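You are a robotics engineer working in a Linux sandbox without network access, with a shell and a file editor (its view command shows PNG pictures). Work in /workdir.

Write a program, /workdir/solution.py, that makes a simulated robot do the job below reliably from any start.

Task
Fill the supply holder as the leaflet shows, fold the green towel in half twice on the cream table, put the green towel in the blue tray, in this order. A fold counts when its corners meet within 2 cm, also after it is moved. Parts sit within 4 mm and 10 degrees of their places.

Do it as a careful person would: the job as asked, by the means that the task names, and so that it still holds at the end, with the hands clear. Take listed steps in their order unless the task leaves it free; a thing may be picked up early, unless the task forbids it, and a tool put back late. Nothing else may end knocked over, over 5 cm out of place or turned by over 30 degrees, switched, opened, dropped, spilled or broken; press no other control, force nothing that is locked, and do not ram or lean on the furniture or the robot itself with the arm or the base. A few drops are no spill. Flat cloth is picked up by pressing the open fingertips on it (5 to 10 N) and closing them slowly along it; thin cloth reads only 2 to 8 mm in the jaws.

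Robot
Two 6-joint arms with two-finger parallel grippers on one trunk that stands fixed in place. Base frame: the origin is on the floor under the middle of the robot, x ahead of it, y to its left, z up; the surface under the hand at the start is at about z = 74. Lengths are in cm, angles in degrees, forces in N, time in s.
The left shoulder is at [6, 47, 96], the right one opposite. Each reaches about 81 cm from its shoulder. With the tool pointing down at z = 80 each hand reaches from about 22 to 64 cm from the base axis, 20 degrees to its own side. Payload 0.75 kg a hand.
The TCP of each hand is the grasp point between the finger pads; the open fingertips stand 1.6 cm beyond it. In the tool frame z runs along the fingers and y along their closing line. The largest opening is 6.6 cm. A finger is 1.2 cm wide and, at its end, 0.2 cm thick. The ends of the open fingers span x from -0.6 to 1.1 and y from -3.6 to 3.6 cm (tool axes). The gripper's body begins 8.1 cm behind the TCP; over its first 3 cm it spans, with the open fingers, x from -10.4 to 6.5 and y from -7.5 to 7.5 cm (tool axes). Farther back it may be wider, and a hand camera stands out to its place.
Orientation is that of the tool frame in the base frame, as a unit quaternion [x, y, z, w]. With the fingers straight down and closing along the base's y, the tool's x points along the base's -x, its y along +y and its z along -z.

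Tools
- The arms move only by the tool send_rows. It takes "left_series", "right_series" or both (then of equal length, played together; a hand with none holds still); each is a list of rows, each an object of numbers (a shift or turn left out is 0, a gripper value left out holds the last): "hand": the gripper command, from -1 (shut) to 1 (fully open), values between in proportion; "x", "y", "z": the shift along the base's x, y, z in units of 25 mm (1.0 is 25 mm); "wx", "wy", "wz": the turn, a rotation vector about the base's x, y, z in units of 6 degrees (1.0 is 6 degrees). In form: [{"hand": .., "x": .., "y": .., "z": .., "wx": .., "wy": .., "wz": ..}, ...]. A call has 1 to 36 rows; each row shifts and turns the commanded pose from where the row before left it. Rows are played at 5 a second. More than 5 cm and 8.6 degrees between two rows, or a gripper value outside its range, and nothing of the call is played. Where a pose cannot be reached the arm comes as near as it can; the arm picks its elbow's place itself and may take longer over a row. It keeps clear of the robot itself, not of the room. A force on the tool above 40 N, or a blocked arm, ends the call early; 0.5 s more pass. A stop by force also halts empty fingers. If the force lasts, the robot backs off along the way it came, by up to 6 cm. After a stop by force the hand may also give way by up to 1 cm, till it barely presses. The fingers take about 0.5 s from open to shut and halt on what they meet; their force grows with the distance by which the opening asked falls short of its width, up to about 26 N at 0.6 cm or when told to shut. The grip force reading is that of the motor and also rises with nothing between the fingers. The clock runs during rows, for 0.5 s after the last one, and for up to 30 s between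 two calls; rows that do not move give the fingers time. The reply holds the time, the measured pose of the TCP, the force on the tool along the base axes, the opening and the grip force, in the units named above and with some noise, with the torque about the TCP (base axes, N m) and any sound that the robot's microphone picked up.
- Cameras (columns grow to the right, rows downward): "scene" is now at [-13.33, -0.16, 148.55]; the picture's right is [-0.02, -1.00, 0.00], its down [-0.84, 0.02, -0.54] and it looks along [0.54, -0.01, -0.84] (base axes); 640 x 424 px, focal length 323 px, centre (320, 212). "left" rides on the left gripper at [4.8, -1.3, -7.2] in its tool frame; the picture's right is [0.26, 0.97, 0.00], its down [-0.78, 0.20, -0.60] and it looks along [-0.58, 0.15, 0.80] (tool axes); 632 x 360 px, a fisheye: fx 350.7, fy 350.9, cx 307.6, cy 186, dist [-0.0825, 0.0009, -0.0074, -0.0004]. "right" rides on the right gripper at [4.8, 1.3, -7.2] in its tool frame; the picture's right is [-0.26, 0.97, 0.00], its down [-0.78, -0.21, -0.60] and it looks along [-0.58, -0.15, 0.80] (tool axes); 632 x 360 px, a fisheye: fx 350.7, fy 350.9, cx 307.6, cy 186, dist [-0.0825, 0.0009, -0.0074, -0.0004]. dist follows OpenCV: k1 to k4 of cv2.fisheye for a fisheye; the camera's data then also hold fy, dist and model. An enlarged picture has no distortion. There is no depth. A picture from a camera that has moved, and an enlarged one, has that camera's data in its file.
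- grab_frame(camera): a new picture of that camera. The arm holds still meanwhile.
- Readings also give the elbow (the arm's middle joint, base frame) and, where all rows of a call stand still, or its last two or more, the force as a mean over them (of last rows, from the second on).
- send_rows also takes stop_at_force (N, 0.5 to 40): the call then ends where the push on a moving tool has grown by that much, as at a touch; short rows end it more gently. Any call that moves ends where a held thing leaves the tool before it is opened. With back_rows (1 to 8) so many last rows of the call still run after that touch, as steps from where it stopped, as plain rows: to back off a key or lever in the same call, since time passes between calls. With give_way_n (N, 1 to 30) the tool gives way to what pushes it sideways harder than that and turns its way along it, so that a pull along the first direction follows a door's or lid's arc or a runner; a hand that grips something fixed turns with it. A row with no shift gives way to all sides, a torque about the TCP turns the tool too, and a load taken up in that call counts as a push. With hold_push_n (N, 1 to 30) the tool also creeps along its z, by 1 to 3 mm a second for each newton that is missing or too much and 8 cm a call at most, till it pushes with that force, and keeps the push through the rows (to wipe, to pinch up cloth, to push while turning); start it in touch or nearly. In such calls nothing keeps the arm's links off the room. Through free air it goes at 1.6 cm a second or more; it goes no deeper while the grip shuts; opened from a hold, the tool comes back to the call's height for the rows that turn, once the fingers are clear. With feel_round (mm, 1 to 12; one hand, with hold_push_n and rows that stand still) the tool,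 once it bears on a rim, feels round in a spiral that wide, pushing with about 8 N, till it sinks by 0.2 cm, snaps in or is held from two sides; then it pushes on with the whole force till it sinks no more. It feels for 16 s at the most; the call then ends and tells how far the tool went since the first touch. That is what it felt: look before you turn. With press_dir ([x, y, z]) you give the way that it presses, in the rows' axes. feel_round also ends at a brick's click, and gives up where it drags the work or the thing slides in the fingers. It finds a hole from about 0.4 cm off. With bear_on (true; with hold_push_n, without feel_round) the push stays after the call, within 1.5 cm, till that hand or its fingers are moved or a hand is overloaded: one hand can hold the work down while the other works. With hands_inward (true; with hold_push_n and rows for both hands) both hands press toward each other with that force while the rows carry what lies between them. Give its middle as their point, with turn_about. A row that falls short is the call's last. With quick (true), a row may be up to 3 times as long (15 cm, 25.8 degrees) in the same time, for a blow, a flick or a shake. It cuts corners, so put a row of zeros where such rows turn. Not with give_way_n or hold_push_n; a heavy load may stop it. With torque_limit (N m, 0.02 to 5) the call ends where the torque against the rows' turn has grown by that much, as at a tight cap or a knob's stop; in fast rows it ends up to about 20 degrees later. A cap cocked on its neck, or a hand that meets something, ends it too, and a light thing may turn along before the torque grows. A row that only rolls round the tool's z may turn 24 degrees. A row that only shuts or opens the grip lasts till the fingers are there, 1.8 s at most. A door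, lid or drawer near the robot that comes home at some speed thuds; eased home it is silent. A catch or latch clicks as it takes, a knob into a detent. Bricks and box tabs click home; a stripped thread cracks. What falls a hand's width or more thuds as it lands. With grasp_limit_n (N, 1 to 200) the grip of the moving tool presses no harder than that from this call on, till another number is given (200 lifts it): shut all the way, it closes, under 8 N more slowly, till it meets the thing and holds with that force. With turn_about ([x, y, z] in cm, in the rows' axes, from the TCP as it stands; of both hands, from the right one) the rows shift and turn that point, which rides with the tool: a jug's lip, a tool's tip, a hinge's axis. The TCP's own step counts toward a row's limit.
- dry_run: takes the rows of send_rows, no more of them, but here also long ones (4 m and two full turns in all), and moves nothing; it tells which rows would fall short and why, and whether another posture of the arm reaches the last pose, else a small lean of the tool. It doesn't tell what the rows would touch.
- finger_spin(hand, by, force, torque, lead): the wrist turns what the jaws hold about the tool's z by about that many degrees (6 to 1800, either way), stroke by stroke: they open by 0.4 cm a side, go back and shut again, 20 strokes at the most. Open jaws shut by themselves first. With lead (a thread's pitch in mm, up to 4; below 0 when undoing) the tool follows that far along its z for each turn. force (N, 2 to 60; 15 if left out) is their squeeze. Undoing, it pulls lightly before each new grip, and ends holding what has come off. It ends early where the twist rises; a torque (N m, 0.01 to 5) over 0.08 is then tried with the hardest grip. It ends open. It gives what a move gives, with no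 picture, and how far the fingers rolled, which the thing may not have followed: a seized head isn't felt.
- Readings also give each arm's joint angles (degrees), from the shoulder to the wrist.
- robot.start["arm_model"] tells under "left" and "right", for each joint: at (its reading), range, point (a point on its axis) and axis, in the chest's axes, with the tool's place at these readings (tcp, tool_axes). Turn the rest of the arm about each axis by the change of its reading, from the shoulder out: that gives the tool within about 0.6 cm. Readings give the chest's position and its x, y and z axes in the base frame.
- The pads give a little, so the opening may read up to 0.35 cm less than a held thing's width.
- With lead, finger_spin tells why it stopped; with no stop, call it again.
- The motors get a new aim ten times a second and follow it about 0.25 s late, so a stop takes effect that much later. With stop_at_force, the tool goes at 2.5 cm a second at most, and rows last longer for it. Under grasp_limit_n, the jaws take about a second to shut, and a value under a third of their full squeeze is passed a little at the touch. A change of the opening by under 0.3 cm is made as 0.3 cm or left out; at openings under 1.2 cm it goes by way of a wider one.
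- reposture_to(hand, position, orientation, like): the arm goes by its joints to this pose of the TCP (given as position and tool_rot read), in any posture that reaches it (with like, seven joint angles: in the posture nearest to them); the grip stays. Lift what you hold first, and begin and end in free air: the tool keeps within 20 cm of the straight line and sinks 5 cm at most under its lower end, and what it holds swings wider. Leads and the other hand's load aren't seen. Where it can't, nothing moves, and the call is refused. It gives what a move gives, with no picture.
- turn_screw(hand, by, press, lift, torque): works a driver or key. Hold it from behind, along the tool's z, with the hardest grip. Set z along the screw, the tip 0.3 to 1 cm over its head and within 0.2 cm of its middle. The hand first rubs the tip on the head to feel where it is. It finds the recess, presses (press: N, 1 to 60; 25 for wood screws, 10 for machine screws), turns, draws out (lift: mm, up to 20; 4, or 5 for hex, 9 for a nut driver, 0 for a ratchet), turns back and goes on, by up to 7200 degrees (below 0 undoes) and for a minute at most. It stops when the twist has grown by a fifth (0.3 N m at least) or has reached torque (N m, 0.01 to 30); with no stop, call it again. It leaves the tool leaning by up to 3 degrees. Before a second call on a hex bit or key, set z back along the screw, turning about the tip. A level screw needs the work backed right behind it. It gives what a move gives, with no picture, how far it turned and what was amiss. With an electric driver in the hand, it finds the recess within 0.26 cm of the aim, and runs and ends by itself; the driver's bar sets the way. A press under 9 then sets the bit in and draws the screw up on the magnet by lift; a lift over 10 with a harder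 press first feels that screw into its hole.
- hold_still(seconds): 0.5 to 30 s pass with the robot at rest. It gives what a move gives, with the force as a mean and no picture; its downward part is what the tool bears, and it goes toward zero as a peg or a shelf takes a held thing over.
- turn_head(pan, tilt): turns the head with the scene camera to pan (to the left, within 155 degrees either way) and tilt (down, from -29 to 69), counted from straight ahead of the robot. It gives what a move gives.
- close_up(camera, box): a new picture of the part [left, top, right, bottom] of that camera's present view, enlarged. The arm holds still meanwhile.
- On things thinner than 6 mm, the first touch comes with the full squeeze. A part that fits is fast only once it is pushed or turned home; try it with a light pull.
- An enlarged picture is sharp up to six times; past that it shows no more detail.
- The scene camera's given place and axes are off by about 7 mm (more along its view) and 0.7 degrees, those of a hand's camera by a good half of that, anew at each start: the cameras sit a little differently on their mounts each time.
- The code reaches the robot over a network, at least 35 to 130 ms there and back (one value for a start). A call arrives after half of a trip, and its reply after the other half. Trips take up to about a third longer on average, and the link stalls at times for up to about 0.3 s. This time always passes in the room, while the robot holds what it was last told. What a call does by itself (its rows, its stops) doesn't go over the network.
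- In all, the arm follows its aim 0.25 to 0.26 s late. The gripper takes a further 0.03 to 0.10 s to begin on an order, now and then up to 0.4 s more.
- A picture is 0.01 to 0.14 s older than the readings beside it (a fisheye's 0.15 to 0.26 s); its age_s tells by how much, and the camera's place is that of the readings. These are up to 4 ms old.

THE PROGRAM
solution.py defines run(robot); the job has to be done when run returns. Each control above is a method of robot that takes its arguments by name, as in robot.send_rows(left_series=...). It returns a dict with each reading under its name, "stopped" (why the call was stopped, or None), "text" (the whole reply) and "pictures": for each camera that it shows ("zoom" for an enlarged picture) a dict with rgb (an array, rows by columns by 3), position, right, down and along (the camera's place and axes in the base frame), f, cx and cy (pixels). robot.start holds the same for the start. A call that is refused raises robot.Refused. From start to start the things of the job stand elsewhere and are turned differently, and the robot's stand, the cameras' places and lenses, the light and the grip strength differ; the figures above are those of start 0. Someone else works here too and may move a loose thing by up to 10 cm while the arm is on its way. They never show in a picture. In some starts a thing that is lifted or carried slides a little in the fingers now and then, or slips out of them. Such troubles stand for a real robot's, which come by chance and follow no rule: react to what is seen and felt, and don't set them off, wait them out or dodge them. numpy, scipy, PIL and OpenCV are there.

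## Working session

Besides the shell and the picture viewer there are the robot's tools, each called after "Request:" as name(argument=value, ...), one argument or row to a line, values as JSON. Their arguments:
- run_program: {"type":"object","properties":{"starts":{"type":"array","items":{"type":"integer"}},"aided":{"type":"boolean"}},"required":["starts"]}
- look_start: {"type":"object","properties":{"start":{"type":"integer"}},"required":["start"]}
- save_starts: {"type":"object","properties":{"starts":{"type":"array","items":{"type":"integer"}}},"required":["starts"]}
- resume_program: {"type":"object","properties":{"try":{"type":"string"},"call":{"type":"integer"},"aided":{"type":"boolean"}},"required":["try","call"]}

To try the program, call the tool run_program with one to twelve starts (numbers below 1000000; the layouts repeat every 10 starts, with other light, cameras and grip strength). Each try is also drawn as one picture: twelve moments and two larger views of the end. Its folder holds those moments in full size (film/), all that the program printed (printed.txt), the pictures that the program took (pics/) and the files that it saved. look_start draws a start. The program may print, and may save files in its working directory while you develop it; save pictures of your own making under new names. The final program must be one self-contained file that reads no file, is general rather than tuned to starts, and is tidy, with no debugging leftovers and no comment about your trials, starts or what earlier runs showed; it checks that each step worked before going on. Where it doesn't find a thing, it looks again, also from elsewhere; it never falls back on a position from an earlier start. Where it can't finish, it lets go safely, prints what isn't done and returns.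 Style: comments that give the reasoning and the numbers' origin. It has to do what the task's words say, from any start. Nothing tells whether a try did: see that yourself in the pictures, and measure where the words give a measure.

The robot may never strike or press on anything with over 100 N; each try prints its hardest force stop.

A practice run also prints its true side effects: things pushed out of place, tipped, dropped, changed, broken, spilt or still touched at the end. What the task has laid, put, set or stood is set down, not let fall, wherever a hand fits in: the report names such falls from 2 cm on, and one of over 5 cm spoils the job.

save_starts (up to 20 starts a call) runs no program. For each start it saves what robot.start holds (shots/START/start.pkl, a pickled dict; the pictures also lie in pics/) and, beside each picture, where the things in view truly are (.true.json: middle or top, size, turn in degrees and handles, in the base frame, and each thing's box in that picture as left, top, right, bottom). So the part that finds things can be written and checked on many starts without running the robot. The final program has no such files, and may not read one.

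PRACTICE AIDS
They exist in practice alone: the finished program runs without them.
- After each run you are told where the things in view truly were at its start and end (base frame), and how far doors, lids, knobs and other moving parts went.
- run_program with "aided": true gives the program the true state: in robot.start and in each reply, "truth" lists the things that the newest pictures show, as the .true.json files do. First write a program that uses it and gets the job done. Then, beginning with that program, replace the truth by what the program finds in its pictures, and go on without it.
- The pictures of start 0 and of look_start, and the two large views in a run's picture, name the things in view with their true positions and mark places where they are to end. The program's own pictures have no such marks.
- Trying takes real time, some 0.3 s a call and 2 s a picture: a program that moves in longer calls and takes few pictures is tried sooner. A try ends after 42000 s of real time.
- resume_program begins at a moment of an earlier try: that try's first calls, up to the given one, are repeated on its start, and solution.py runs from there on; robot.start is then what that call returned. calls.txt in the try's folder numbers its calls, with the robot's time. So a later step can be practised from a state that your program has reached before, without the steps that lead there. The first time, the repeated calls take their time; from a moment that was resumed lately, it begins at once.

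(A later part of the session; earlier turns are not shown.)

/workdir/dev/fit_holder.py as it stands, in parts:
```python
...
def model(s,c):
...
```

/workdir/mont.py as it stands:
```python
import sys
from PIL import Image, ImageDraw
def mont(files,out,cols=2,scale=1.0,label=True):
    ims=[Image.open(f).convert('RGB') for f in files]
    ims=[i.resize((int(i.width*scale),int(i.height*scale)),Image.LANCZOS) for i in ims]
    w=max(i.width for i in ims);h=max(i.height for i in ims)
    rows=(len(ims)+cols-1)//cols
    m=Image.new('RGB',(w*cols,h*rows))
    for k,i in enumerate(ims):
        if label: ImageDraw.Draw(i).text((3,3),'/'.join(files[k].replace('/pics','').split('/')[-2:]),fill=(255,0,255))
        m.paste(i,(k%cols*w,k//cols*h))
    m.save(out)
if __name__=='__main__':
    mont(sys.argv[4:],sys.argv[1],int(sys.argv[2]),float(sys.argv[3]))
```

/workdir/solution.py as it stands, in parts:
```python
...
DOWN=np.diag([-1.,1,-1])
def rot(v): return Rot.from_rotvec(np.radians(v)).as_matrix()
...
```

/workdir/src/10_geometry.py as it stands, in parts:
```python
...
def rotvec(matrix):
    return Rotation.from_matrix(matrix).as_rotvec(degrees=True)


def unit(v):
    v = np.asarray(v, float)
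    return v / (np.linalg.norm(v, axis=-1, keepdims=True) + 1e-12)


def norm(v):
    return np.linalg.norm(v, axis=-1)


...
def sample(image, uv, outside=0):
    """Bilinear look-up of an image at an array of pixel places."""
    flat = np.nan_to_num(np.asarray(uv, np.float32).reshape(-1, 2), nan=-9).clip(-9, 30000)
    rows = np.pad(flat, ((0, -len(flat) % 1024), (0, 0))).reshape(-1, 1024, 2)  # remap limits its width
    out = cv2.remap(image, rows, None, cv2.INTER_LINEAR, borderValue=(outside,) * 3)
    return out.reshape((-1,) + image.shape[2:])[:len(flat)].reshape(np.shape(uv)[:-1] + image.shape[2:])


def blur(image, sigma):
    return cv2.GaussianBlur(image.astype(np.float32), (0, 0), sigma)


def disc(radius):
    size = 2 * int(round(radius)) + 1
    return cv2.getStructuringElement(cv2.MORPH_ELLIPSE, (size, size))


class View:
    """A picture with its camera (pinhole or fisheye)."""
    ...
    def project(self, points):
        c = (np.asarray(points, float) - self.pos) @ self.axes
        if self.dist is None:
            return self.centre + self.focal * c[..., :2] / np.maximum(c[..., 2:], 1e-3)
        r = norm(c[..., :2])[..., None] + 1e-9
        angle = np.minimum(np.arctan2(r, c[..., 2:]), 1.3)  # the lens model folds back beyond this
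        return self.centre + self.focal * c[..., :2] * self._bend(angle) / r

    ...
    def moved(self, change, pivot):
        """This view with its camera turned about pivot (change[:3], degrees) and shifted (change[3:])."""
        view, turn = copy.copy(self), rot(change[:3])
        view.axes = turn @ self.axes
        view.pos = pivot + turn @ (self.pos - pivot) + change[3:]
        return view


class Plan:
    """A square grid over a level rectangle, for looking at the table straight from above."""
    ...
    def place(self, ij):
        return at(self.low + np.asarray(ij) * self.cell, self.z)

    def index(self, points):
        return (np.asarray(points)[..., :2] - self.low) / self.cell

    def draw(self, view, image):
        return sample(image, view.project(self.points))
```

View /workdir/pics/a.png

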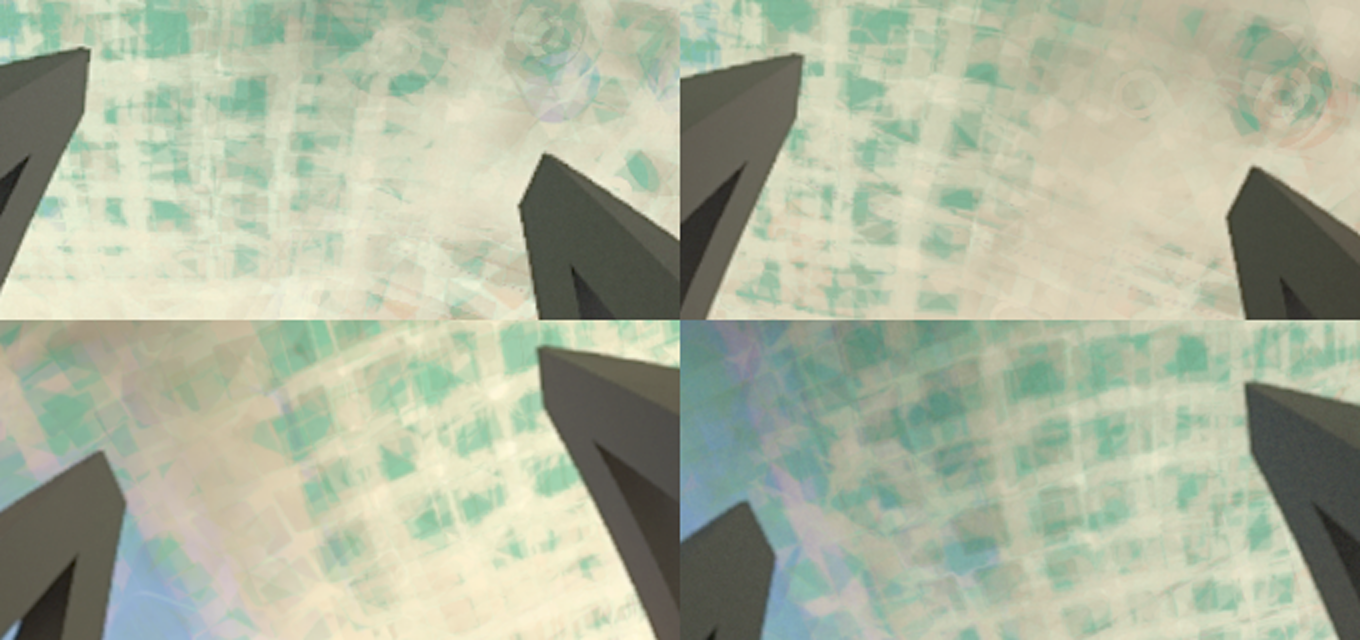

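View /workdir/pics/b.png

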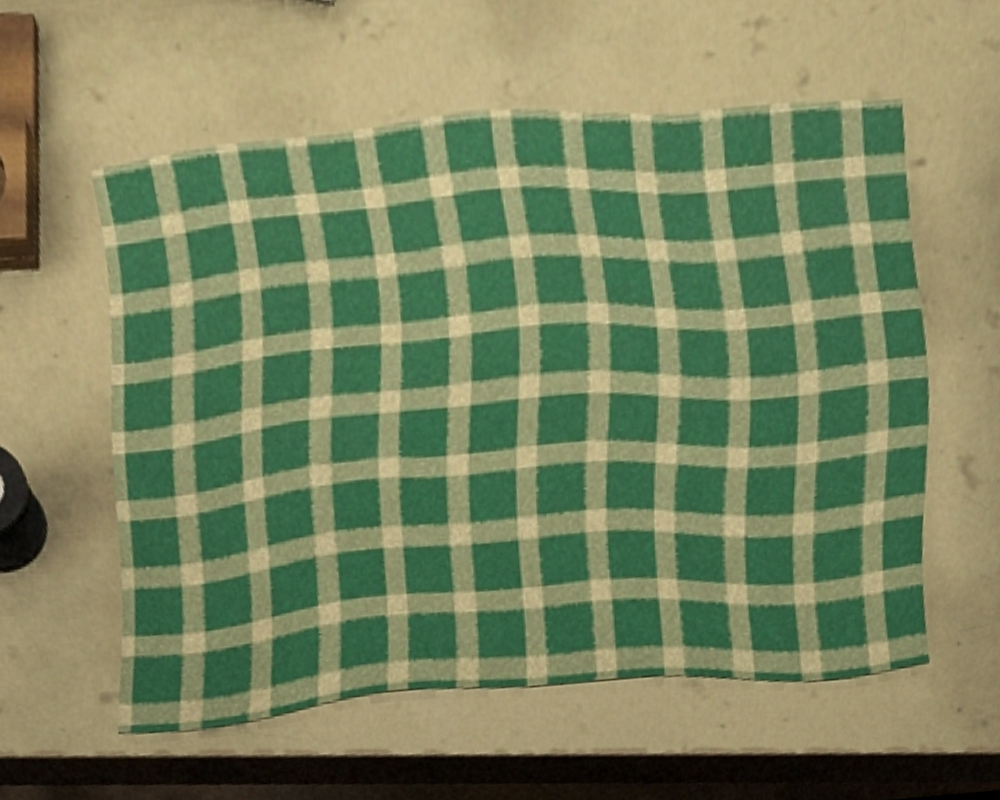

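```bash
cd /workdir; cat > src/20_robot.py <<'E'

# ---------------------------------------------------------------- arms

class Arm:
    """One arm: its kinematics and what has been learned of the error of its readings.

    'True' poses are in the frame of the scene camera, in which everything is located.
    """

    JOINTS = [0, 1, 3, 4, 5, 6]    # the third of the seven listed joints is locked
    REACH = 59.3                   # shoulder to wrist: 60.6 when stretched, less a margin
    WRIST = 20.0                   # wrist to TCP (arm model)

    def __init__(self, rig, side):
        self.rig, self.side = rig, side
        self.sign = 1 if side == "left" else -1
        self.model = rig.state["arm_model"][side]
        self.chest = np.array(rig.state["chest position"], float)
        self.shoulder = self.chest + self.model["point"][1]
        self.sightings = []        # (read TCP, Jacobian, error as turn and shift)
        self.mount = np.zeros(3)   # true less given place of the hand camera, tool axes

    def reading(self, name):
        return self.rig.state[f"{self.side}_{name}"]

    @property
    def width(self):
        return self.reading("grip_width")

    def read_pose(self):
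        return np.array(self.reading("position"), float), Rotation.from_quat(self.reading("tool_rot")).as_matrix()

    def _kinematics(self, angles):
        """TCP, tool axes, and the Jacobian (turn, shift) per degree of each joint."""
        m, turn, shift, axes, points = self.model, np.eye(3), self.chest, [], []
        for j in self.JOINTS:
            axis, point = np.array(m["axis"][j]), np.array(m["point"][j])
            axes.append(turn @ axis)
            points.append(turn @ point + shift)
            step = rot(axis * (angles[j] - m["at"][j]))
            shift, turn = shift + turn @ (point - step @ point), turn @ step
        tcp, axes = turn @ m["tcp"] + shift, np.array(axes)
        jacobian = np.hstack([axes, np.radians(np.cross(axes, tcp - np.array(points)))]).T
        return tcp, turn @ np.array(m["tool_axes"]).T, jacobian

    def _jacobian_at(self, pos, axes):
        angles = np.array(self.reading("joint angles"), float)
        for _ in range(25):
            tcp, tool, jacobian = self._kinematics(angles)
            miss = np.r_[rotvec(axes @ tool.T), pos - tcp]
            if norm(miss) < 0.3:
                break
            step = np.linalg.solve(jacobian.T @ jacobian + 1e-3 * np.eye(6), jacobian.T @ miss)
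            angles[self.JOINTS] += step / max(1, np.abs(step).max() / 20)
        return jacobian

    @staticmethod
    def _covariance(a, b):
        """Prior of the error at two poses: offsets of the joints (the wrist's are the large ones),
        the scene camera's own error, and a part that changes over a hand's length or two."""
        joints = np.diag(np.square([1.0, 1.0, 1.0, 4.0, 2.0, 3.0]))
        common = np.diag(np.square([0.5] * 3 + [1.0] * 3))
        local = np.diag(np.square([0.5] * 3 + [0.35] * 3)) * np.exp(-0.5 * (norm(a[0] - b[0]) / 15) ** 2)
        return a[1] @ joints @ b[1].T + common + local

    def learn(self, pos, axes):
        """Note that the tool is truly at this pose now."""
        read_pos, read_axes = self.read_pose()
        error = np.r_[rotvec(axes @ read_axes.T), pos - read_pos]
        self.sightings = [s for s in self.sightings if norm(s[0] - read_pos) > 2.5]
        self.sightings.append((read_pos, self._jacobian_at(read_pos, read_axes), error))
        play = np.diag(np.square([0.35] * 3 + [0.15] * 3) .tolist() * len(self.sightings))
        gram = np.block([[self._covariance(a, b) for b in self.sightings] for a in self.sightings])
        self.weights = np.linalg.solve(gram + play, np.concatenate([s[2] for s in self.sightings]))

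    def error(self, pos, axes):
        """Expected error (turn, shift) of the readings at a pose: a Gaussian process over the sightings."""
        if not self.sightings:
            return np.zeros(6)
        here = (pos, self._jacobian_at(pos, axes))
        return np.hstack([self._covariance(here, s) for s in self.sightings]) @ self.weights

    def pose(self):
        """Best estimate of the true pose."""
        pos, axes = self.read_pose()
        error = self.error(pos, axes)
        return pos + error[3:], rot(error[:3]) @ axes

    def to_reading(self, pos, axes):
        """What the arm will read when it is truly at this pose."""
        error = np.zeros(6)
        for _ in range(2):
            error = self.error(pos - error[3:], rot(-error[:3]) @ axes)
        return pos - error[3:], rot(-error[:3]) @ axes

    def reaches(self, pos, axes):
        pos, axes = self.to_reading(np.asarray(pos, float), axes)
        return norm(pos - self.WRIST * axes[:, 2] - self.shoulder) < self.REACH

    def look(self):
        """A hand picture, its camera placed by the best estimate; also the TCP that goes with it."""
        self.rig.call("hold_still", seconds=0.5)  # the picture is up to 0.26 s old: let the arm settle
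        view = View(self.rig.call("grab_frame", camera=self.side)["pictures"][self.side])
        read_pos, read_axes = self.read_pose()
        view.pos = view.pos + read_axes @ self.mount
        error = self.error(read_pos, read_axes)
        return view.moved(error, read_pos), read_pos + error[3:]

    def correct(self, change):
        """Learn from a picture whose camera had to be moved by change (about the TCP) to fit."""
        pos, axes = self.pose()
        self.learn(pos + change[3:], rot(change[:3]) @ axes)

    def go(self, *poses, **options):
        return self.rig.move({self: poses}, **options)

    def send(self, rows, **options):
        return self.rig.call("send_rows", **{f"{self.side}_series": rows}, **options)

    def grip(self, width, rows=3, **options):
        return self.send([{"hand": hand_value(width)}] + [{}] * (rows - 1), **options)


def hand_value(width):
    """Gripper command for an opening in cm."""
    return float(np.clip(width / 3.3 - 1, -1, 1))


def row(shift=(0, 0, 0), turn=(0, 0, 0)):
    """A row of send_rows from a shift in cm and a turn in degrees."""
    values = np.r_[np.asarray(shift, float) / 2.5, np.asarray(turn, float) / 6]
    return dict(zip(("x", "y", "z", "wx", "wy", "wz"), values.tolist()))


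class Rig:
    """The robot with its latest readings."""

    def __init__(self, robot):
        self.robot, self.state = robot, dict(robot.start)
        self.left, self.right = Arm(self, "left"), Arm(self, "right")
        self.scene = None
        self.scene_shift = np.zeros(3)

    def call(self, name, **arguments):
        reply = getattr(self.robot, name)(**arguments)
        self.state.update(reply)
        return reply

    def move(self, paths, speed=15.0, opening=None, **options):
        """Lead one or both tools through lists of true poses, at speed cm/s. Returns why it stopped, or None."""
        legs = {}
        for arm, poses in paths.items():
            read = [arm.read_pose()] + [arm.to_reading(np.asarray(p, float), r) for p, r in poses]
            legs[arm] = [(b[0] - a[0], rotvec(b[1] @ a[1].T)) for a, b in zip(read, read[1:])]
        series = {arm: [] for arm in paths}
        for leg in zip(*legs.values()):  # five rows a second; 6 degrees a row stays under the limit
            count = int(np.ceil(max(max(norm(d) * 5 / speed, norm(w) / 6, 1) for d, w in leg)))
            for arm, (d, w) in zip(legs, leg):
                series[arm] += [row(d / count, w / count) for _ in range(count)]
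        for rows in series.values():
            if opening is not None:
                rows[0]["hand"] = hand_value(opening)
        total = len(next(iter(series.values())))
        for first in range(0, total, 36):
            part = {f"{arm.side}_series": rows[first:first + 36] for arm, rows in series.items()}
            stopped = self.call("send_rows", **part, **options)["stopped"]
            if stopped:
                return stopped
        return None

    def aim_head(self, pan, tilt):
        self.call("turn_head", pan=pan, tilt=tilt)
        self.call("hold_still", seconds=0.5)
        self.scene = self._scene_view(self.call("grab_frame", camera="scene")["pictures"]["scene"])

    def _scene_view(self, picture):
        view = View(picture)
        view.pos = view.pos + self.scene_shift
        return view

    def zoom(self, points, margin=4):
        """An enlarged scene picture that shows these points."""
        uv = self.scene.project(np.asarray(points, float).reshape(-1, 3))
        low = np.clip(uv.min(0) - margin, 0, self.scene.size - 20)
        high = np.clip(uv.max(0) + margin, low + 19, self.scene.size - 1)
        reply = self.call("close_up", camera="scene", box=[int(v) for v in np.r_[low, high]])
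        return self._scene_view(reply["pictures"]["zoom"])
E
cat > src/30_calib.py <<'E'

# ---------------------------------------------------------------- where the hands truly are

def greenness(rgb):
    """How far green exceeds both other colours: about 0.16 on the towel's checks, 0 on table and tray."""
    c = blur(rgb, 0.7)
    return np.clip((c[..., 1] - np.maximum(c[..., 0], c[..., 2])) / (c.sum(2) + 30), 0, 1)


def dark_mask(view):
    """The black fingers (and the lens's dark corners) in a hand picture."""
    value = blur(view.rgb, 1.0).max(2)
    grey = value - blur(view.rgb, 1.0).min(2) < 0.33 * value + 6
    dark = (value < 0.42 * np.percentile(value, 90)) & grey
    return cv2.morphologyEx(dark.astype(np.uint8), cv2.MORPH_OPEN, disc(1))


def find_mount(arm, view):
    """Correct the hand camera's place on its mount from where the two fingertips show. False if they don't."""
    pos, axes = arm.pose()
    tips = pos + np.array([[0.6, s * (arm.width / 2 + 0.06), TIP] for s in (-1, 1)]) @ axes.T
    _, labels = cv2.connectedComponents(dark_mask(view))
    seen = []
    for tip, side in zip(tips, (-1, 1)):
        expected = view.project(tip)
        inner = view.project(tip + axes @ [0, side * 0.7, -2.5]).astype(int)  # well inside that finger
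        label = labels[inner[1], inner[0]]
        pixels = np.argwhere(labels == label)[:, ::-1]
        pixels = pixels[norm(pixels - expected) < 45]
        if label == 0 or len(pixels) < 100:
            return False
        outward = unit(view.project(tip + axes @ [0.1, -side * 0.04, 0]) - expected)
        seen.append(pixels[np.argsort(pixels @ outward)[-3:]].mean(0))
    fit = least_squares(lambda d: (view.project(tips - axes @ d) - seen).ravel(), np.zeros(3))
    if np.abs(fit.fun).max() > 3.5 or norm(arm.mount + fit.x) > 1.2:
        return False
    arm.mount = arm.mount + fit.x
    return True


def match_towel(view, tcp, plan, pattern, span):
    """Move a hand camera till its picture of the flat towel matches pattern (greenness on plan).

    All turns up to span degrees are tried, since the checks repeat. Returns (correlation, change).
    """
    uv = np.dstack(np.meshgrid(np.arange(6, view.size[0] - 6, 4), np.arange(4, view.size[1] - 4, 4))).reshape(-1, 2)
    clear = cv2.dilate(dark_mask(view), disc(7))[uv[:, 1], uv[:, 0]] == 0
    uv = uv[clear & (view.rays(uv)[:, 2] < -0.55)]
    rays, green = view.rays(uv), greenness(view.rgb)

    def standard(values):
        return (values - values.mean(-1, keepdims=True)) / (values.std(-1, keepdims=True) + 1e-6)

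    def hits(change, every):
        turn = rot(change[:3])
        origin, d = tcp + turn @ (view.pos - tcp) + change[3:], rays[::every] @ turn.T
        return plan.index(origin + d * (plan.z - origin[2]) / d[:, 2:])

    def refine(change, reference, seen, every):
        def misfit(x):
            return standard(sample(reference, hits(x, every))) - seen

        def slopes(x):  # wide differences: the look-up resolves 1/32 pixel only
            return np.column_stack([(misfit(x + e) - misfit(x - e)) / (2 * e.max())
                                    for e in np.diag([0.1] * 3 + [0.03] * 3)])
        fit = least_squares(misfit, change, slopes, loss="soft_l1", f_scale=0.5, max_nfev=25, x_scale=[3] * 3 + [1] * 3)
        return 1 - np.mean(fit.fun ** 2) / 2, fit.x

    coarse, seen = blur(pattern, 0.35 / plan.cell), standard(sample(blur(green, 4), uv[::5]))
    shifts = np.array(list(itertools.product(np.arange(-2, 2.1), repeat=2)))
    candidates = []
    for turn in itertools.product(np.arange(-span, span + 0.1, 2), repeat=3):
        scores = standard(sample(coarse, hits(np.r_[turn, 0, 0, 0], 5) + shifts[:, None] / plan.cell)) @ seen
        candidates.append((scores.max(), np.r_[turn, shifts[scores.argmax()], 0]))
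    candidates.sort(key=lambda c: -c[0])
    _, best = max((refine(c, coarse, seen, 5) for _, c in candidates[:8]), key=lambda c: c[0])
    return refine(best, blur(pattern, 0.1 / plan.cell), standard(sample(blur(green, 1), uv)), 1)
E
cat > dev/devlib.py <<'E'

# ---- dev helpers
import pickle as _pickle
LOG=open('log.txt','w')
np.set_printoptions(precision=2,suppress=True,linewidth=200)
def log(*a): print(*a,file=LOG,flush=True)
def truth(rig,name):
    for t in rig.state.get('truth',[]):
        if t['name']==name: return t
def tw(rig):
    t=truth(rig,'green towel')
    if not t: return 'no towel'
    c=np.array(t['own_corners'])
    return f"{c.tolist()} open {t.get('lies_open')} top {t.get('top_z')}"
def st(arm):
    p,R=arm.pose()
    return f"{arm.side} t={arm.rig.state['t']} p={p} w={rotvec(R@DOWN.T)} F={arm.reading('force')} width={arm.width} gf={arm.reading('gripper_force')}"
def lean(arm,p,a):
    d=unit(np.array(p[:2])-arm.shoulder[:2]); return rot(np.array([d[1],-d[0],0])*a)
def box(lo,hi): return list(itertools.product(*zip(lo,hi)))
def park(rig): rig.move({a:[([25,a.sign*50,108],DOWN)] for a in (rig.left,rig.right)},speed=20)
def save_cal(rig,name):
    _pickle.dump({a.side:(a.sightings,a.weights,a.mount,a.model) for a in (rig.left,rig.right)}|{'scene':rig.scene,'shift':rig.scene_shift},open(name,'wb'))
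E
cat > dev/exp1.py <<'E'
def calibrate(rig):
    park(rig); rig.aim_head(5,50)
    c=np.array(truth(rig,'green towel')['centre'])
    sv=rig.zoom(box(c-[17,24,0],c+[17,24,0]))
    plan=Plan([15,-35],[85,35],0.1,74.1); ref=plan.draw(sv,greenness(sv.rgb))
    for arm in (rig.left,rig.right):
        for i,(dx,y,z,a) in enumerate([(-10,12,90,0),(6,12,85,20),(-11,15,83,0)]):
            p=[c[0]+dx,arm.sign*y,z]; arm.go((p,lean(arm,p,a)@DOWN))
            v,tcp=arm.look()
            if i==0:
                log('mount',find_mount(arm,v),arm.mount); v,tcp=arm.look()
            s,x=match_towel(v,tcp,plan,ref,9 if i==0 else 3); arm.correct(x); log(arm.side,s,x)
        arm.go(([28,arm.sign*35,100],DOWN))
    return c,plan,ref
def corners(plan,ref):
    m=cv2.morphologyEx((ref>0.06).astype('u1'),cv2.MORPH_CLOSE,disc(12))
    cs=max(cv2.findContours(m,cv2.RETR_EXTERNAL,cv2.CHAIN_APPROX_NONE)[0],key=cv2.contourArea)[:,0]
    P=plan.place(cs)
    return np.array([P[np.argmax(P[:,:2]@d)] for d in ([-1,1],[-1,-1],[1,-1],[1,1])])
def upright(arm,p,yaw=0):
    for a in range(0,50,2):
        R=lean(arm,p,a)@rot([0,0,yaw])@DOWN
        y=unit(at(rot([0,0,yaw])[:,1],0)); z=unit(R[:,2]-y*(R[:,2]@y)); R=np.c_[np.cross(y,z),y,z]
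        if arm.reaches(np.array(p)-TIP*z,R): return R
    return R
def pinch(arm,p,R,w,force=7,n=10):
    tcp=at(p,74.1)-TIP*R[:,2]
    arm.go((tcp+[0,0,5],R),opening=w); arm.go((tcp+[0,0,1.0],R),speed=8); arm.go((tcp+[0,0,1.0],R)); log('above',st(arm))
    r=arm.send([{}]*8,hold_push_n=force,press_dir=[0,0,-1]); log('down',st(arm),r['stopped'])
    r=arm.send([{}]*3+[{'hand':hand_value(x)} for x in np.linspace(w,0,n)]+[{}]*2,hold_push_n=force,press_dir=[0,0,-1]); log('shut',st(arm),r['stopped'])
    return r
def run(robot):
    rig=Rig(robot); c,plan,ref=calibrate(rig)
    C=corners(plan,ref); log(C,tw(rig))
    shot=lambda s:(rig.zoom(box(c-[17,24,0],c+[17,24,12])),log(s,tw(rig)))
    L,R=rig.left,rig.right; W=3.0
    G={L:C[3]+[-0.8,-2.2,0],R:C[2]+[-0.8,2.2,0]}; T={L:C[0]+[0.5,-2.2,0],R:C[1]+[0.5,2.2,0]}
    Rs={a:upright(a,G[a]) for a in G}
    for a in G:
        a.go((G[a]+[-8,0,15],Rs[a]))
        r=pinch(a,G[a],Rs[a],W); a.look()
    log(r['text'])
    shot('pinched')
    def arc(ss): 
        out={}
        for a in G:
            out[a]=[]
            for s in ss:
                Rr=rot(s*rotvec(DOWN@Rs[a].T))@Rs[a]
                p=G[a]+(T[a]-G[a])*(1-np.cos(np.pi*s))/2+UP*(11*np.sin(np.pi*s)+0.8*s)
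                out[a].append((p-TIP*Rr[:,2],Rr))
        return out
    for ss in (np.linspace(0.05,0.3,6),np.linspace(0.35,0.6,6),np.linspace(0.65,0.85,5),np.linspace(0.9,1,3)):
        log(rig.move(arc(ss),speed=10),st(L),st(R)); shot('arc')
    L.look();R.look()
    for a in G: a.grip(3.0)
    shot('open')
    rig.move({a:[(a.pose()[0]+[0,0,8],DOWN),([28,a.sign*40,100],DOWN)] for a in G})
    shot('end')
E
cat > build.sh <<'E'
#!/bin/bash
# build.sh [extra dev files...]: concatenates the sources into solution.py
cd /workdir
if [ $# -gt 0 ]; then cat src/[1-8]*.py dev/devlib.py "$@" > solution.py; else cat src/*.py > solution.py; fi
python3 -c "import ast;ast.parse(open('solution.py').read())"
E
chmod +x build.sh; ./build.sh dev/exp1.py
```

```text
(no output)
```

Request:
run_program(
  starts=[0],
  aided=true,
)

```text
start 0: the program ran to its end; ended at 90 s after 63 calls; force stops 0; side effects: none; picture: runs/006_start0/film.png
truly, at the start (base frame, cm): green wire spool middle [43.4, 43.2, 75.5], turned -92.0 degrees; red wire spool middle [40.3, 54.5, 75.5], turned -176.0 degrees; black wire spool middle [36.3, 27.5, 75.5], turned -26.0 degrees; glue bottle middle [49.8, 50.3, 77.9], turned -51.0 degrees; blue fuse jar middle [36.3, 34.7, 76.1], turned -118.0 degrees; yellow grease pot middle [34.6, 42.6, 75.6], turned 12.0 degrees; green towel middle [42.1, 2.2, 74.1], its own corners [[26.1, 21.8, 74.1], [29.5, -18.2, 74.1], [57.2, -16.9, 74.1], [53.8, 23.1, 74.1]], 100% lying open; cream table top [60.0, 1.5, 74.0], turned -90.0 degrees; towel tray top [45.0, -33.0, 74.4], turned -90.0 degrees; blue tray middle [45.0, -33.0, 75.7], turned -90.0 degrees; leaflet middle [75.4, 29.7, 87.3], turned -102.0 degrees
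truly, at the end (base frame, cm): green wire spool middle [43.4, 43.2, 75.5], turned -92.0 degrees; red wire spool middle [40.3, 54.5, 75.5], turned -176.0 degrees; black wire spool middle [36.3, 27.5, 75.5], turned -26.0 degrees; glue bottle middle [49.8, 50.3, 77.9], turned -51.0 degrees; blue fuse jar middle [36.3, 34.7, 76.1], turned -118.0 degrees; yellow grease pot middle [34.6, 42.6, 75.6], turned 12.0 degrees; green towel middle [35.5, 6.1, 74.4], its own corners [[22.0, 22.7, 73.3], [34.1, -15.4, 74.1], [55.3, -0.4, 74.1], [25.6, 21.8, 74.4]], 62% lying open; cream table top [60.0, 1.5, 74.0], turned -90.0 degrees; towel tray top [45.0, -33.0, 74.4], turned -90.0 degrees; blue tray middle [45.0, -33.0, 75.7], turned -90.0 degrees
```

```bash
cd /workdir; R=$(ls -d runs/* | tail -1); cut -c1-260 $R/log.txt | grep -v "^left_\|^right_\|^chest"; python3 mont.py pics/a.png 2 1 $(ls $R/pics/*zoom.png | tail -n +2 | sed '6d')
```

```text
mount True [-0.28 -0.01  0.43]
left 0.9062007 [ 5.25 -5.   -4.14 -0.4   0.28  0.22]
left 0.9857912 [ 0.08  0.16  0.29  0.27 -0.22 -0.19]
left 0.9798515 [ 0.17 -0.03 -0.03  0.05  0.08 -0.05]
mount False [0. 0. 0.]
right 0.97892565 [ 1.53  0.73 -1.58 -0.81 -0.15  0.69]
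right 0.9770813 [-0.06 -0.47 -0.18  0.12 -0.37 -0.06]
right 0.9768934 [ 0.01  0.05 -0.01 -0.03 -0.09 -0.07]
[[ 25.4  21.4  74.1]
 [ 28.9 -18.4  74.1]
 [ 56.6 -16.9  74.1]
 [ 53.1  22.6  74.1]] [[26.1, 21.8, 74.1], [29.5, -18.2, 74.1], [57.2, -16.9, 74.1], [53.8, 23.1, 74.1]] open 1.0 top 74.2
above left t=46.9 p=[52.42 20.32 76.68] w=[-0.04 -0.05 -0.1 ] F=[-3.6, 1.7, 2.3] width=3.0 gf=0.1
down left t=49.1 p=[52.57 20.2  75.78] w=[-0.46 -0.45 -0.01] F=[-3.0, 2.2, 10.5] width=3.0 gf=0.3 None
shut left t=52.9 p=[52.74 20.28 75.75] w=[-0.68 -0.43 -0.12] F=[-2.6, 1.2, 8.6] width=1.11 gf=18.8 None
above right t=60.4 p=[ 55.66 -14.7   76.69] w=[ 0.19 -3.49  0.02] F=[-1.1, 0.3, 2.3] width=3.0 gf=0.1
down right t=62.6 p=[ 55.81 -14.62  76.35] w=[ 0.53 -3.95  0.  ] F=[-8.6, -4.3, 8.5] width=3.0 gf=0.2 None
shut right t=71.0 p=[ 56.12 -14.77  76.4 ] w=[ 0.42 -4.41  0.12] F=[2.6, 2.2, 8.8] width=0.01 gf=2.5 None
t: 71.0
right joints allow a turn about the tool's z of: [140.0, -200.0]
head pan, tilt: [5.0, 50.0]
pinched [[27.6, 22.8, 74.1], [31.6, -17.2, 74.1], [58.4, -15.1, 74.1], [54.1, 21.9, 74.1]] open 0.99 top 76.2
stopped in row 5 (right hand): the held thing left the tool; the commanded pose is now the measured one left t=74.6 p=[49.25 20.55 80.83] w=[0.79 0.86 0.23] F=[2.5, -0.9, -0.1] width=1.11 gf=18.8 right t=74.6 p=[ 52.18 -15.32  80.41] w=[-1.31 -0.48 -0.26] F=[4
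arc [[26.7, 22.6, 74.1], [31.9, -17.2, 74.1], [59.4, -13.4, 74.1], [50.2, 22.1, 78.3]] open 0.96 top 81.1
None left t=78.2 p=[35.46 19.69 86.69] w=[ 0.66  0.22 -0.2 ] F=[5.3, -3.9, -1.6] width=1.11 gf=18.6 right t=78.2 p=[ 38.78 -15.81  86.58] w=[-0.45 -1.13 -0.34] F=[5.2, 3.6, -1.5] width=0.0 gf=0.2
arc [[24.1, 22.4, 74.1], [33.7, -16.6, 74.1], [57.7, -4.5, 74.1], [36.6, 21.4, 84.0]] open 0.69 top 86.2
None left t=80.0 p=[27.41 19.17 82.46] w=[-0.86 -1.17  0.06] F=[0.8, 0.3, 1.6] width=1.11 gf=18.6 right t=80.0 p=[ 30.88 -16.03  82.21] w=[ 0.36 -1.38  0.15] F=[2.3, 1.3, -0.1] width=0.0 gf=0.1
arc [[22.3, 22.8, 73.4], [34.1, -15.6, 74.1], [55.6, -0.6, 74.1], [28.6, 20.9, 79.7]] open 0.62 top 81.9
None left t=81.5 p=[25.85 19.02 76.51] w=[-0.23 -0.15  0.08] F=[1.4, 0.4, 1.6] width=1.11 gf=19.0 right t=81.5 p=[ 29.57 -16.19  76.92] w=[ 0.47 -0.36 -0.15] F=[0.8, 0.4, 1.7] width=0.0 gf=0.1
arc [[22.3, 22.8, 73.4], [34.1, -15.4, 74.1], [55.4, -0.5, 74.1], [27.3, 21.0, 74.4]] open 0.61 top 76.4
open [[22.0, 22.6, 73.6], [34.1, -15.4, 74.1], [55.3, -0.4, 74.1], [26.7, 21.2, 74.4]] open 0.61 top 76.4
end [[22.0, 22.7, 73.3], [34.1, -15.4, 74.1], [55.3, -0.4, 74.1], [25.6, 21.8, 74.4]] open 0.62 top 76.3
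```

View /workdir/pics/a.png

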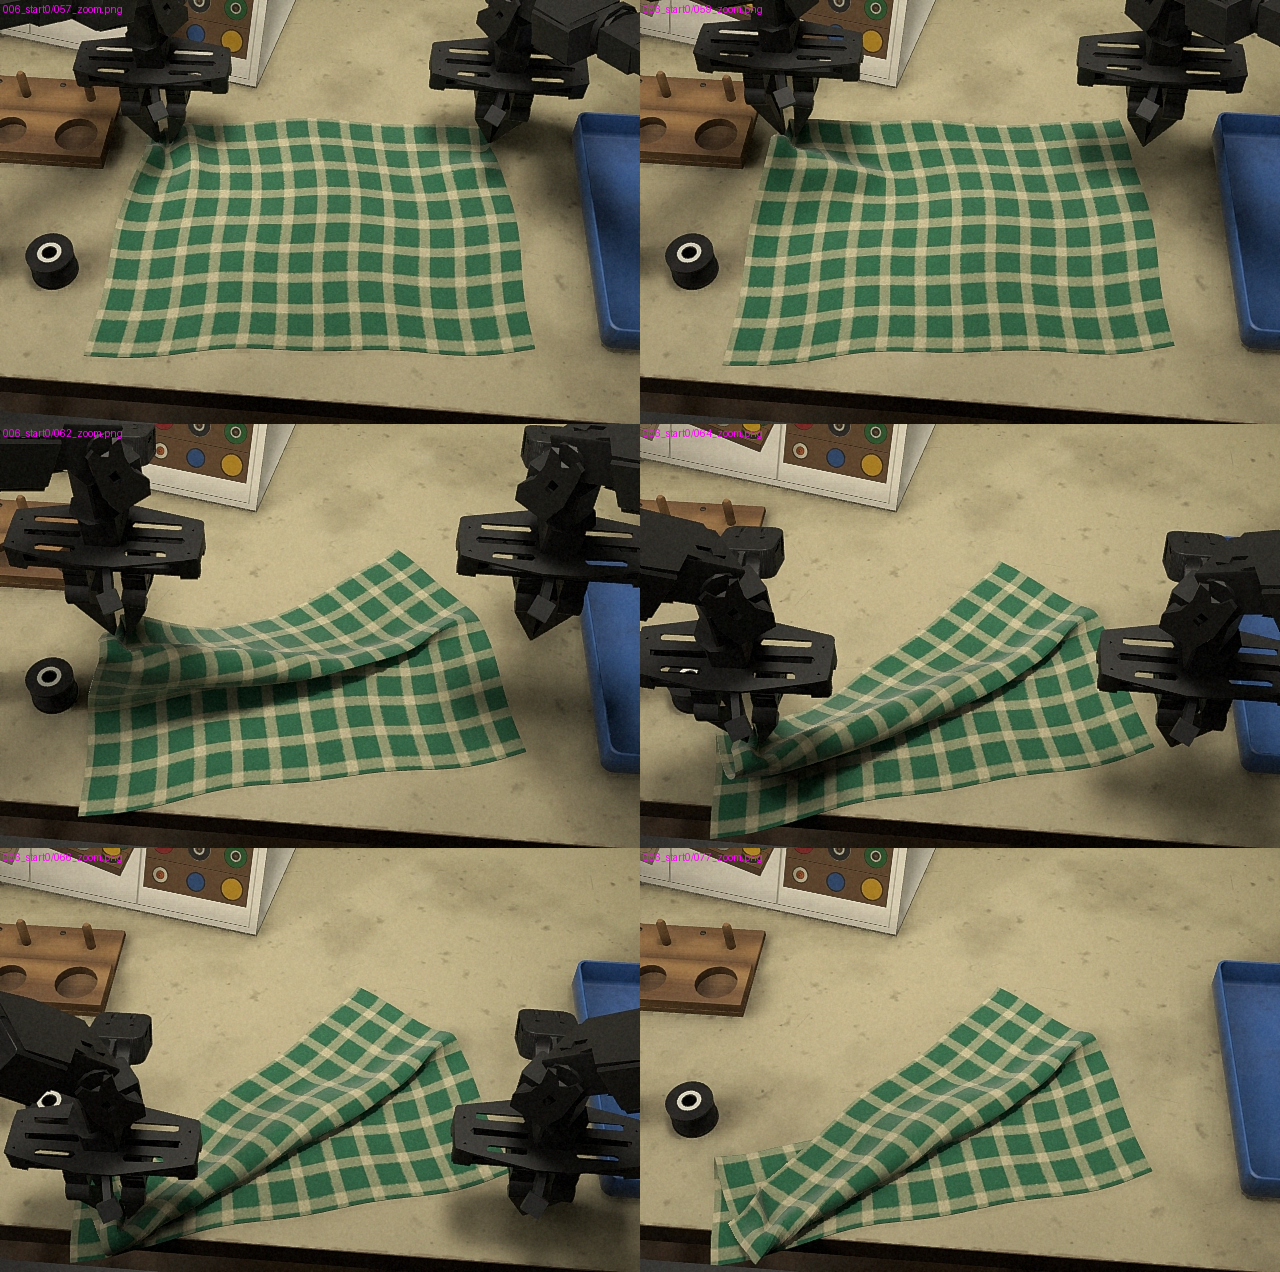

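```bash
cd /workdir; R=runs/006_start0; ls -l --time-style=full-iso $R/pics/*.png | awk '{print substr($7,1,8),$9}' | sed 's/runs.*pics.//' | tr '\n' ' '; cat $R/calls.txt | tail -32 | tr '\n' ';'; python3 mont.py pics/a.png 2 1 $(ls $R/pics/*_left.png | tail -2) $(ls $R/pics/*_right.png | tail -2)
```

```text
00:00:00 000_left.png 00:00:00 000_right.png 00:00:00 000_scene.png 00:00:00 005_scene.png 00:00:00 006_zoom.png 00:00:00 009_left.png 00:00:00 012_left.png 00:00:00 016_left.png 00:00:00 019_left.png 00:00:00 024_right.png 00:00:00 027_right.png 00:00:00 031_right.png 00:00:00 034_right.png 00:00:00 046_left.png 00:00:00 056_right.png 00:00:00 057_zoom.png 00:00:00 059_zoom.png 00:00:00 062_zoom.png 00:00:00 064_zoom.png 00:00:00 066_zoom.png 00:00:00 068_left.png 00:00:00 071_right.png 00:00:00 074_zoom.png 00:00:00 077_zoom.png 32 46.1 s send_rows;33 46.9 s send_rows;34 49.1 s send_rows;35 52.9 s send_rows;36 53.9 s hold_still;37 54.0 s grab_frame;38 56.8 s send_rows;39 58.4 s send_rows;40 59.6 s send_rows;41 60.4 s send_rows;42 62.6 s send_rows;43 71.0 s send_rows;44 72.0 s hold_still;45 72.1 s grab_frame;46 72.2 s close_up;47 74.6 s send_rows;48 74.7 s close_up;49 78.2 s send_rows;50 78.2 s close_up;51 80.0 s send_rows;52 80.1 s close_up;53 81.5 s send_rows;54 81.6 s close_up;55 82.7 s hold_still;56 82.8 s grab_frame;57 83.9 s hold_still;58 84.0 s grab_frame;59 85.3 s send_rows;60 86.7 s send_rows;61 86.8 s close_up;62 90.0 s send_rows;63 90.1 s close_up;
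```

View /workdir/pics/a.png

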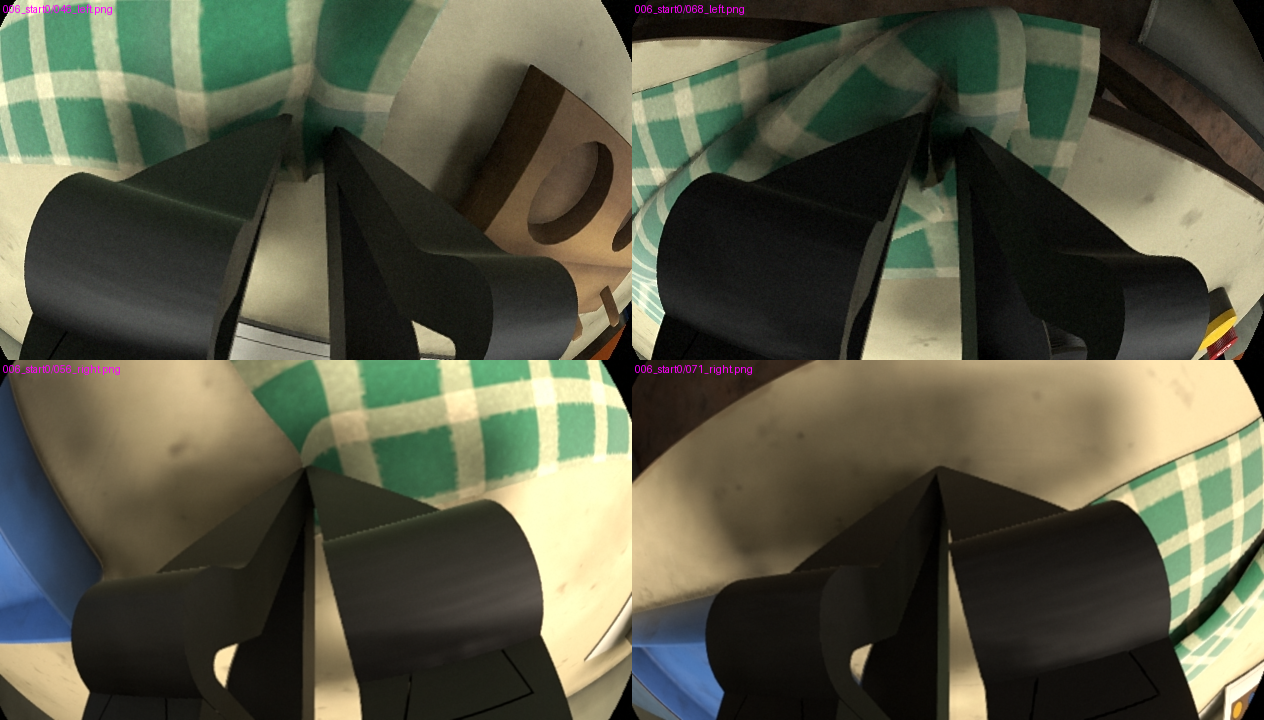

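```bash
cd /workdir
python3 - <<'E'
s=open('/workdir/dev/devlib.py').read()
s=s.replace("def log(*a): print(*a,file=LOG,flush=True)","import time as _time\n_T0=_time.time()\ndef log(*a): print(f'[{_time.time()-_T0:.0f}]',*a,file=LOG,flush=True)")
e=open('/workdir/dev/exp1.py').read()
s+=e[:e.index('def pinch')]
s+='''
def load_cal(rig):
    import base64
    d=_pickle.loads(base64.b64decode(CAL))
    for a in (rig.left,rig.right): a.sightings,a.weights,a.mount,a.model=d[a.side]
    rig.scene=View.__new__(View); rig.scene.__dict__.update(d['scene']); rig.scene_shift=d['shift']
    return d
def save_cal(rig,name='cal.pkl',**k):
    sc=dict(rig.scene.__dict__); sc['rgb']=None
    _pickle.dump({a.side:(a.sightings,getattr(a,'weights',None),a.mount,a.model) for a in (rig.left,rig.right)}|{'scene':sc,'shift':rig.scene_shift}|k,open(name,'wb'))
def pinch2(rig,G,Rs,w,force=7,n=8,above=4):
    tcp={a:at(G[a],74.1)-TIP*Rs[a][:,2] for a in G}
    rig.move({a:[(tcp[a]+[0,0,above],Rs[a])] for a in G},opening=w)
    rig.move({a:[(tcp[a]+[0,0,1.0],Rs[a])] for a in G},speed=8)
    rig.move({a:[(tcp[a]+[0,0,0.7],Rs[a])] for a in G})
    for a in G: log('above',st(a))
    rows=[{}]*6+[{'hand':hand_value(x)} for x in np.linspace(w,0,n+1)[1:]]+[{}]*1
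    r=rig.call('send_rows',**{a.side+'_series':rows for a in G},hold_push_n=force,press_dir=[0,0,-1])
    for a in G: log('shut',st(a),r['stopped'])
'''
open('/workdir/dev/devlib.py','w').write(s)
E
cat > build.sh <<'E'
#!/bin/bash
# [CAL=file.pkl] build.sh [extra dev files...]: concatenates the sources into solution.py
cd /workdir
if [ $# -gt 0 ]; then cat src/[1-8]*.py dev/devlib.py "$@" > solution.py; else cat src/*.py > solution.py; fi
if [ -n "$CAL" ]; then echo "CAL='$(base64 -w0 $CAL)'" >> solution.py; fi
python3 -c "import ast;ast.parse(open('solution.py').read())"
E
cat > dev/exp2.py <<'E'
def run(robot):
    rig=Rig(robot); c,plan,ref=calibrate(rig)
    C=corners(plan,ref); log(C,tw(rig)); save_cal(rig,C=C,c=c)
    shot=lambda s:(rig.zoom(box(c-[17,24,0],c+[17,24,12])),log(s,tw(rig)))
    L,R=rig.left,rig.right; W=3.0
    G={L:C[3]+[-0.8,-2.2,0],R:C[2]+[-0.8,2.2,0]}; T={L:C[0]+[1.5,-2.2,0],R:C[1]+[1.5,2.2,0]}
    Rs={a:upright(a,G[a]) for a in G}
    rig.move({a:[(G[a]+[-8,0,15],Rs[a])] for a in G})
    pinch2(rig,G,Rs,W)
    shot('pinched')
    Re=rot([0,-25,0])@DOWN
    def arc(ss): 
        out={}
        for a in G:
            out[a]=[]
            for s in ss:
                Rr=rot(s*rotvec(Re@Rs[a].T))@Rs[a]
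                p=G[a]+(T[a]-G[a])*s+UP*np.interp(s,[0,0.1,0.3,0.5,0.7,0.9,1],[0,4,8.5,10,7.5,3.3,1.5])
                out[a].append((p-TIP*Rr[:,2],Rr))
        return out
    for ss in ([.1,.3],[.5],[.7],[.9,1]):
        log(rig.move(arc(ss),speed=10),st(L),st(R)); shot('arc')
    rig.call('send_rows',left_series=[{'hand':0},{}],right_series=[{'hand':0},{}])
    shot('open')
    rig.move({a:[(a.pose()[0]+[-2,0,8],DOWN),([28,a.sign*40,100],DOWN)] for a in G},speed=22)
    shot('end')
E
./build.sh dev/exp2.py; python3 -c "import mujoco; print(mujoco.__version__)"
```

```text
3.10.0
```

Request:
run_program(
  starts=[1],
  aided=true,
)

```text
start 1: the program ran to its end; ended at 66 s after 47 calls; force stops 0; side effects: none; picture: runs/007_start1/film.png
truly, at the start (base frame, cm): green wire spool middle [42.2, 47.9, 75.5], turned -106.0 degrees; red wire spool middle [43.5, 39.5, 75.5], turned 169.0 degrees; black wire spool middle [41.1, 29.8, 75.5], turned 156.0 degrees; glue bottle middle [32.7, 34.9, 77.9], turned -107.0 degrees; blue fuse jar middle [29.2, 43.0, 76.1], turned 176.0 degrees; yellow grease pot middle [32.2, 53.2, 75.6], turned 138.0 degrees; green towel middle [50.4, 0.6, 74.1], its own corners [[35.0, 20.6, 74.1], [37.2, -19.4, 74.1], [64.9, -19.0, 74.1], [62.7, 21.1, 74.1]], 100% lying open; cream table top [60.0, 1.5, 74.0], turned -90.0 degrees; towel tray top [45.0, -33.0, 74.4], turned -90.0 degrees; blue tray middle [45.0, -33.0, 75.7], turned -90.0 degrees
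truly, at the end (base frame, cm): green wire spool middle [42.2, 47.9, 75.5], turned -106.0 degrees; red wire spool middle [43.5, 39.5, 75.5], turned 169.0 degrees; black wire spool middle [41.1, 29.8, 75.5], turned 156.0 degrees; glue bottle middle [32.7, 34.9, 77.9], turned -107.0 degrees; blue fuse jar middle [29.2, 43.0, 76.1], turned 176.0 degrees; yellow grease pot middle [32.2, 53.2, 75.6], turned 138.0 degrees; green towel middle [40.9, 1.2, 74.4], its own corners [[34.3, 21.5, 74.1], [38.9, -18.4, 74.1], [39.7, -18.7, 74.6], [37.2, 18.4, 74.4]], 45% lying open; cream table top [60.0, 1.5, 74.0], turned -90.0 degrees; towel tray top [45.0, -33.0, 74.4], turned -90.0 degrees; blue tray middle [45.0, -33.0, 75.7], turned -90.0 degrees
```

```bash
cd /workdir; R=$(ls -d runs/* | tail -1); cut -c1-230 $R/log.txt; python3 mont.py pics/a.png 2 1 $(ls $R/pics/*zoom.png | tail -n +2 | sed '6d')
```

```text
[28] mount True [-0.43 -0.2   0.1 ]
[34] left 0.9875194 [ 1.25 -0.16 -4.41 -0.25 -0.91  0.  ]
[48] left 0.9821281 [ 0.42 -0.19  0.07 -0.15 -0.01 -0.06]
[57] left 0.981548 [ 0.04  0.1  -0.08 -0.01 -0.1   0.01]
[73] mount True [-0.18 -0.15  0.08]
[79] right 0.9847389 [-0.08 -1.93  1.01 -0.45 -0.71  0.2 ]
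[91] right 0.9783634 [ 0.27 -0.5   0.17 -0.23 -0.07 -0.2 ]
[100] right 0.976502 [-0.06  0.01 -0.07  0.01 -0.06  0.03]
[106] [[ 34.9  18.9  74.1]
 [ 37.3 -20.5  74.1]
 [ 64.5 -19.9  74.1]
 [ 62.1  19.2  74.1]] [[35.0, 20.6, 74.1], [37.2, -19.4, 74.1], [64.9, -19.0, 74.1], [62.7, 21.1, 74.1]] open 1.0 top 74.2
[123] above left t=49.4 p=[60.91 17.13 76.23] w=[ -0.06 -10.53  -0.28] F=[-3.7, 2.8, 1.7] width=3.01 gf=0.0
[123] above right t=49.4 p=[ 63.04 -17.69  76.15] w=[  0.16 -21.79   0.02] F=[4.5, 2.4, 3.3] width=3.01 gf=0.1
[154] shut left t=53.2 p=[61.43 16.8  75.84] w=[ -0.61 -11.93  -0.06] F=[-0.5, 0.9, 3.8] width=1.02 gf=21.3 stopped in row 13 (right hand): the held thing left the tool; the commanded pose is now the measured one
[154] shut right t=53.2 p=[ 63.4  -17.07  76.14] w=[  0.75 -23.3    0.15] F=[3.3, 1.6, 1.5] width=0.48 gf=1.3 stopped in row 13 (right hand): the held thing left the tool; the commanded pose is now the measured one
[156] pinched [[36.7, 21.0, 74.1], [38.4, -19.1, 74.1], [64.8, -15.7, 74.1], [61.9, 20.5, 74.1]] open 0.99 top 75.7
[174] stopped in row 4 (left hand): the held thing left the tool; the commanded pose is now the measured one left t=55.6 p=[57.84 16.38 79.04] w=[  0.04 -11.35  -0.5 ] F=[2.2, -1.5, 0.2] width=0.35 gf=0.4 right t=55.6 p=[ 59.85 -1
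[176] arc [[36.3, 21.1, 74.1], [38.3, -19.0, 74.1], [61.0, -16.1, 76.5], [56.6, 18.3, 74.5]] open 0.86 top 78.6
[195] None left t=58.0 p=[48.25 16.33 85.44] w=[  0.01 -17.66  -0.49] F=[4.4, -5.2, -2.5] width=0.35 gf=1.1 right t=58.0 p=[ 50.6  -17.63  85.36] w=[ -0.24 -23.45   0.63] F=[2.2, 3.2, -1.1] width=0.46 gf=1.8
[197] arc [[35.4, 21.3, 74.1], [38.7, -18.7, 74.1], [52.1, -16.4, 83.3], [47.5, 17.5, 80.5]] open 0.55 top 84.3
[206] None left t=59.3 p=[43.55 16.64 83.59] w=[ -0.4  -21.11   0.06] F=[4.7, -7.1, -0.5] width=0.42 gf=2.6 right t=59.3 p=[ 45.69 -17.72  83.45] w=[  0.34 -24.29   0.32] F=[5.1, 7.7, 0.2] width=0.45 gf=5.4
[207] arc [[35.3, 21.4, 74.1], [38.9, -18.6, 74.1], [47.1, -16.6, 81.4], [43.3, 17.6, 78.6]] open 0.46 top 82.4
[218] None left t=61.2 p=[35.9  16.41 78.3 ] w=[ -1.21 -26.21   0.02] F=[1.1, -5.5, 1.2] width=0.43 gf=3.7 right t=61.2 p=[ 38.28 -18.19  78.17] w=[  0.76 -26.13  -0.02] F=[2.5, 6.1, -0.2] width=0.5 gf=7.3
[220] arc [[34.3, 21.6, 74.1], [38.9, -18.3, 74.1], [39.7, -17.1, 76.1], [37.3, 17.4, 74.3]] open 0.44 top 76.9
[228] open [[34.3, 21.5, 74.1], [38.9, -18.4, 74.1], [39.7, -18.7, 74.6], [37.3, 18.3, 74.4]] open 0.45 top 76.7
[239] end [[34.3, 21.5, 74.1], [38.9, -18.4, 74.1], [39.7, -18.7, 74.6], [37.2, 18.4, 74.4]] open 0.45 top 76.5
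```

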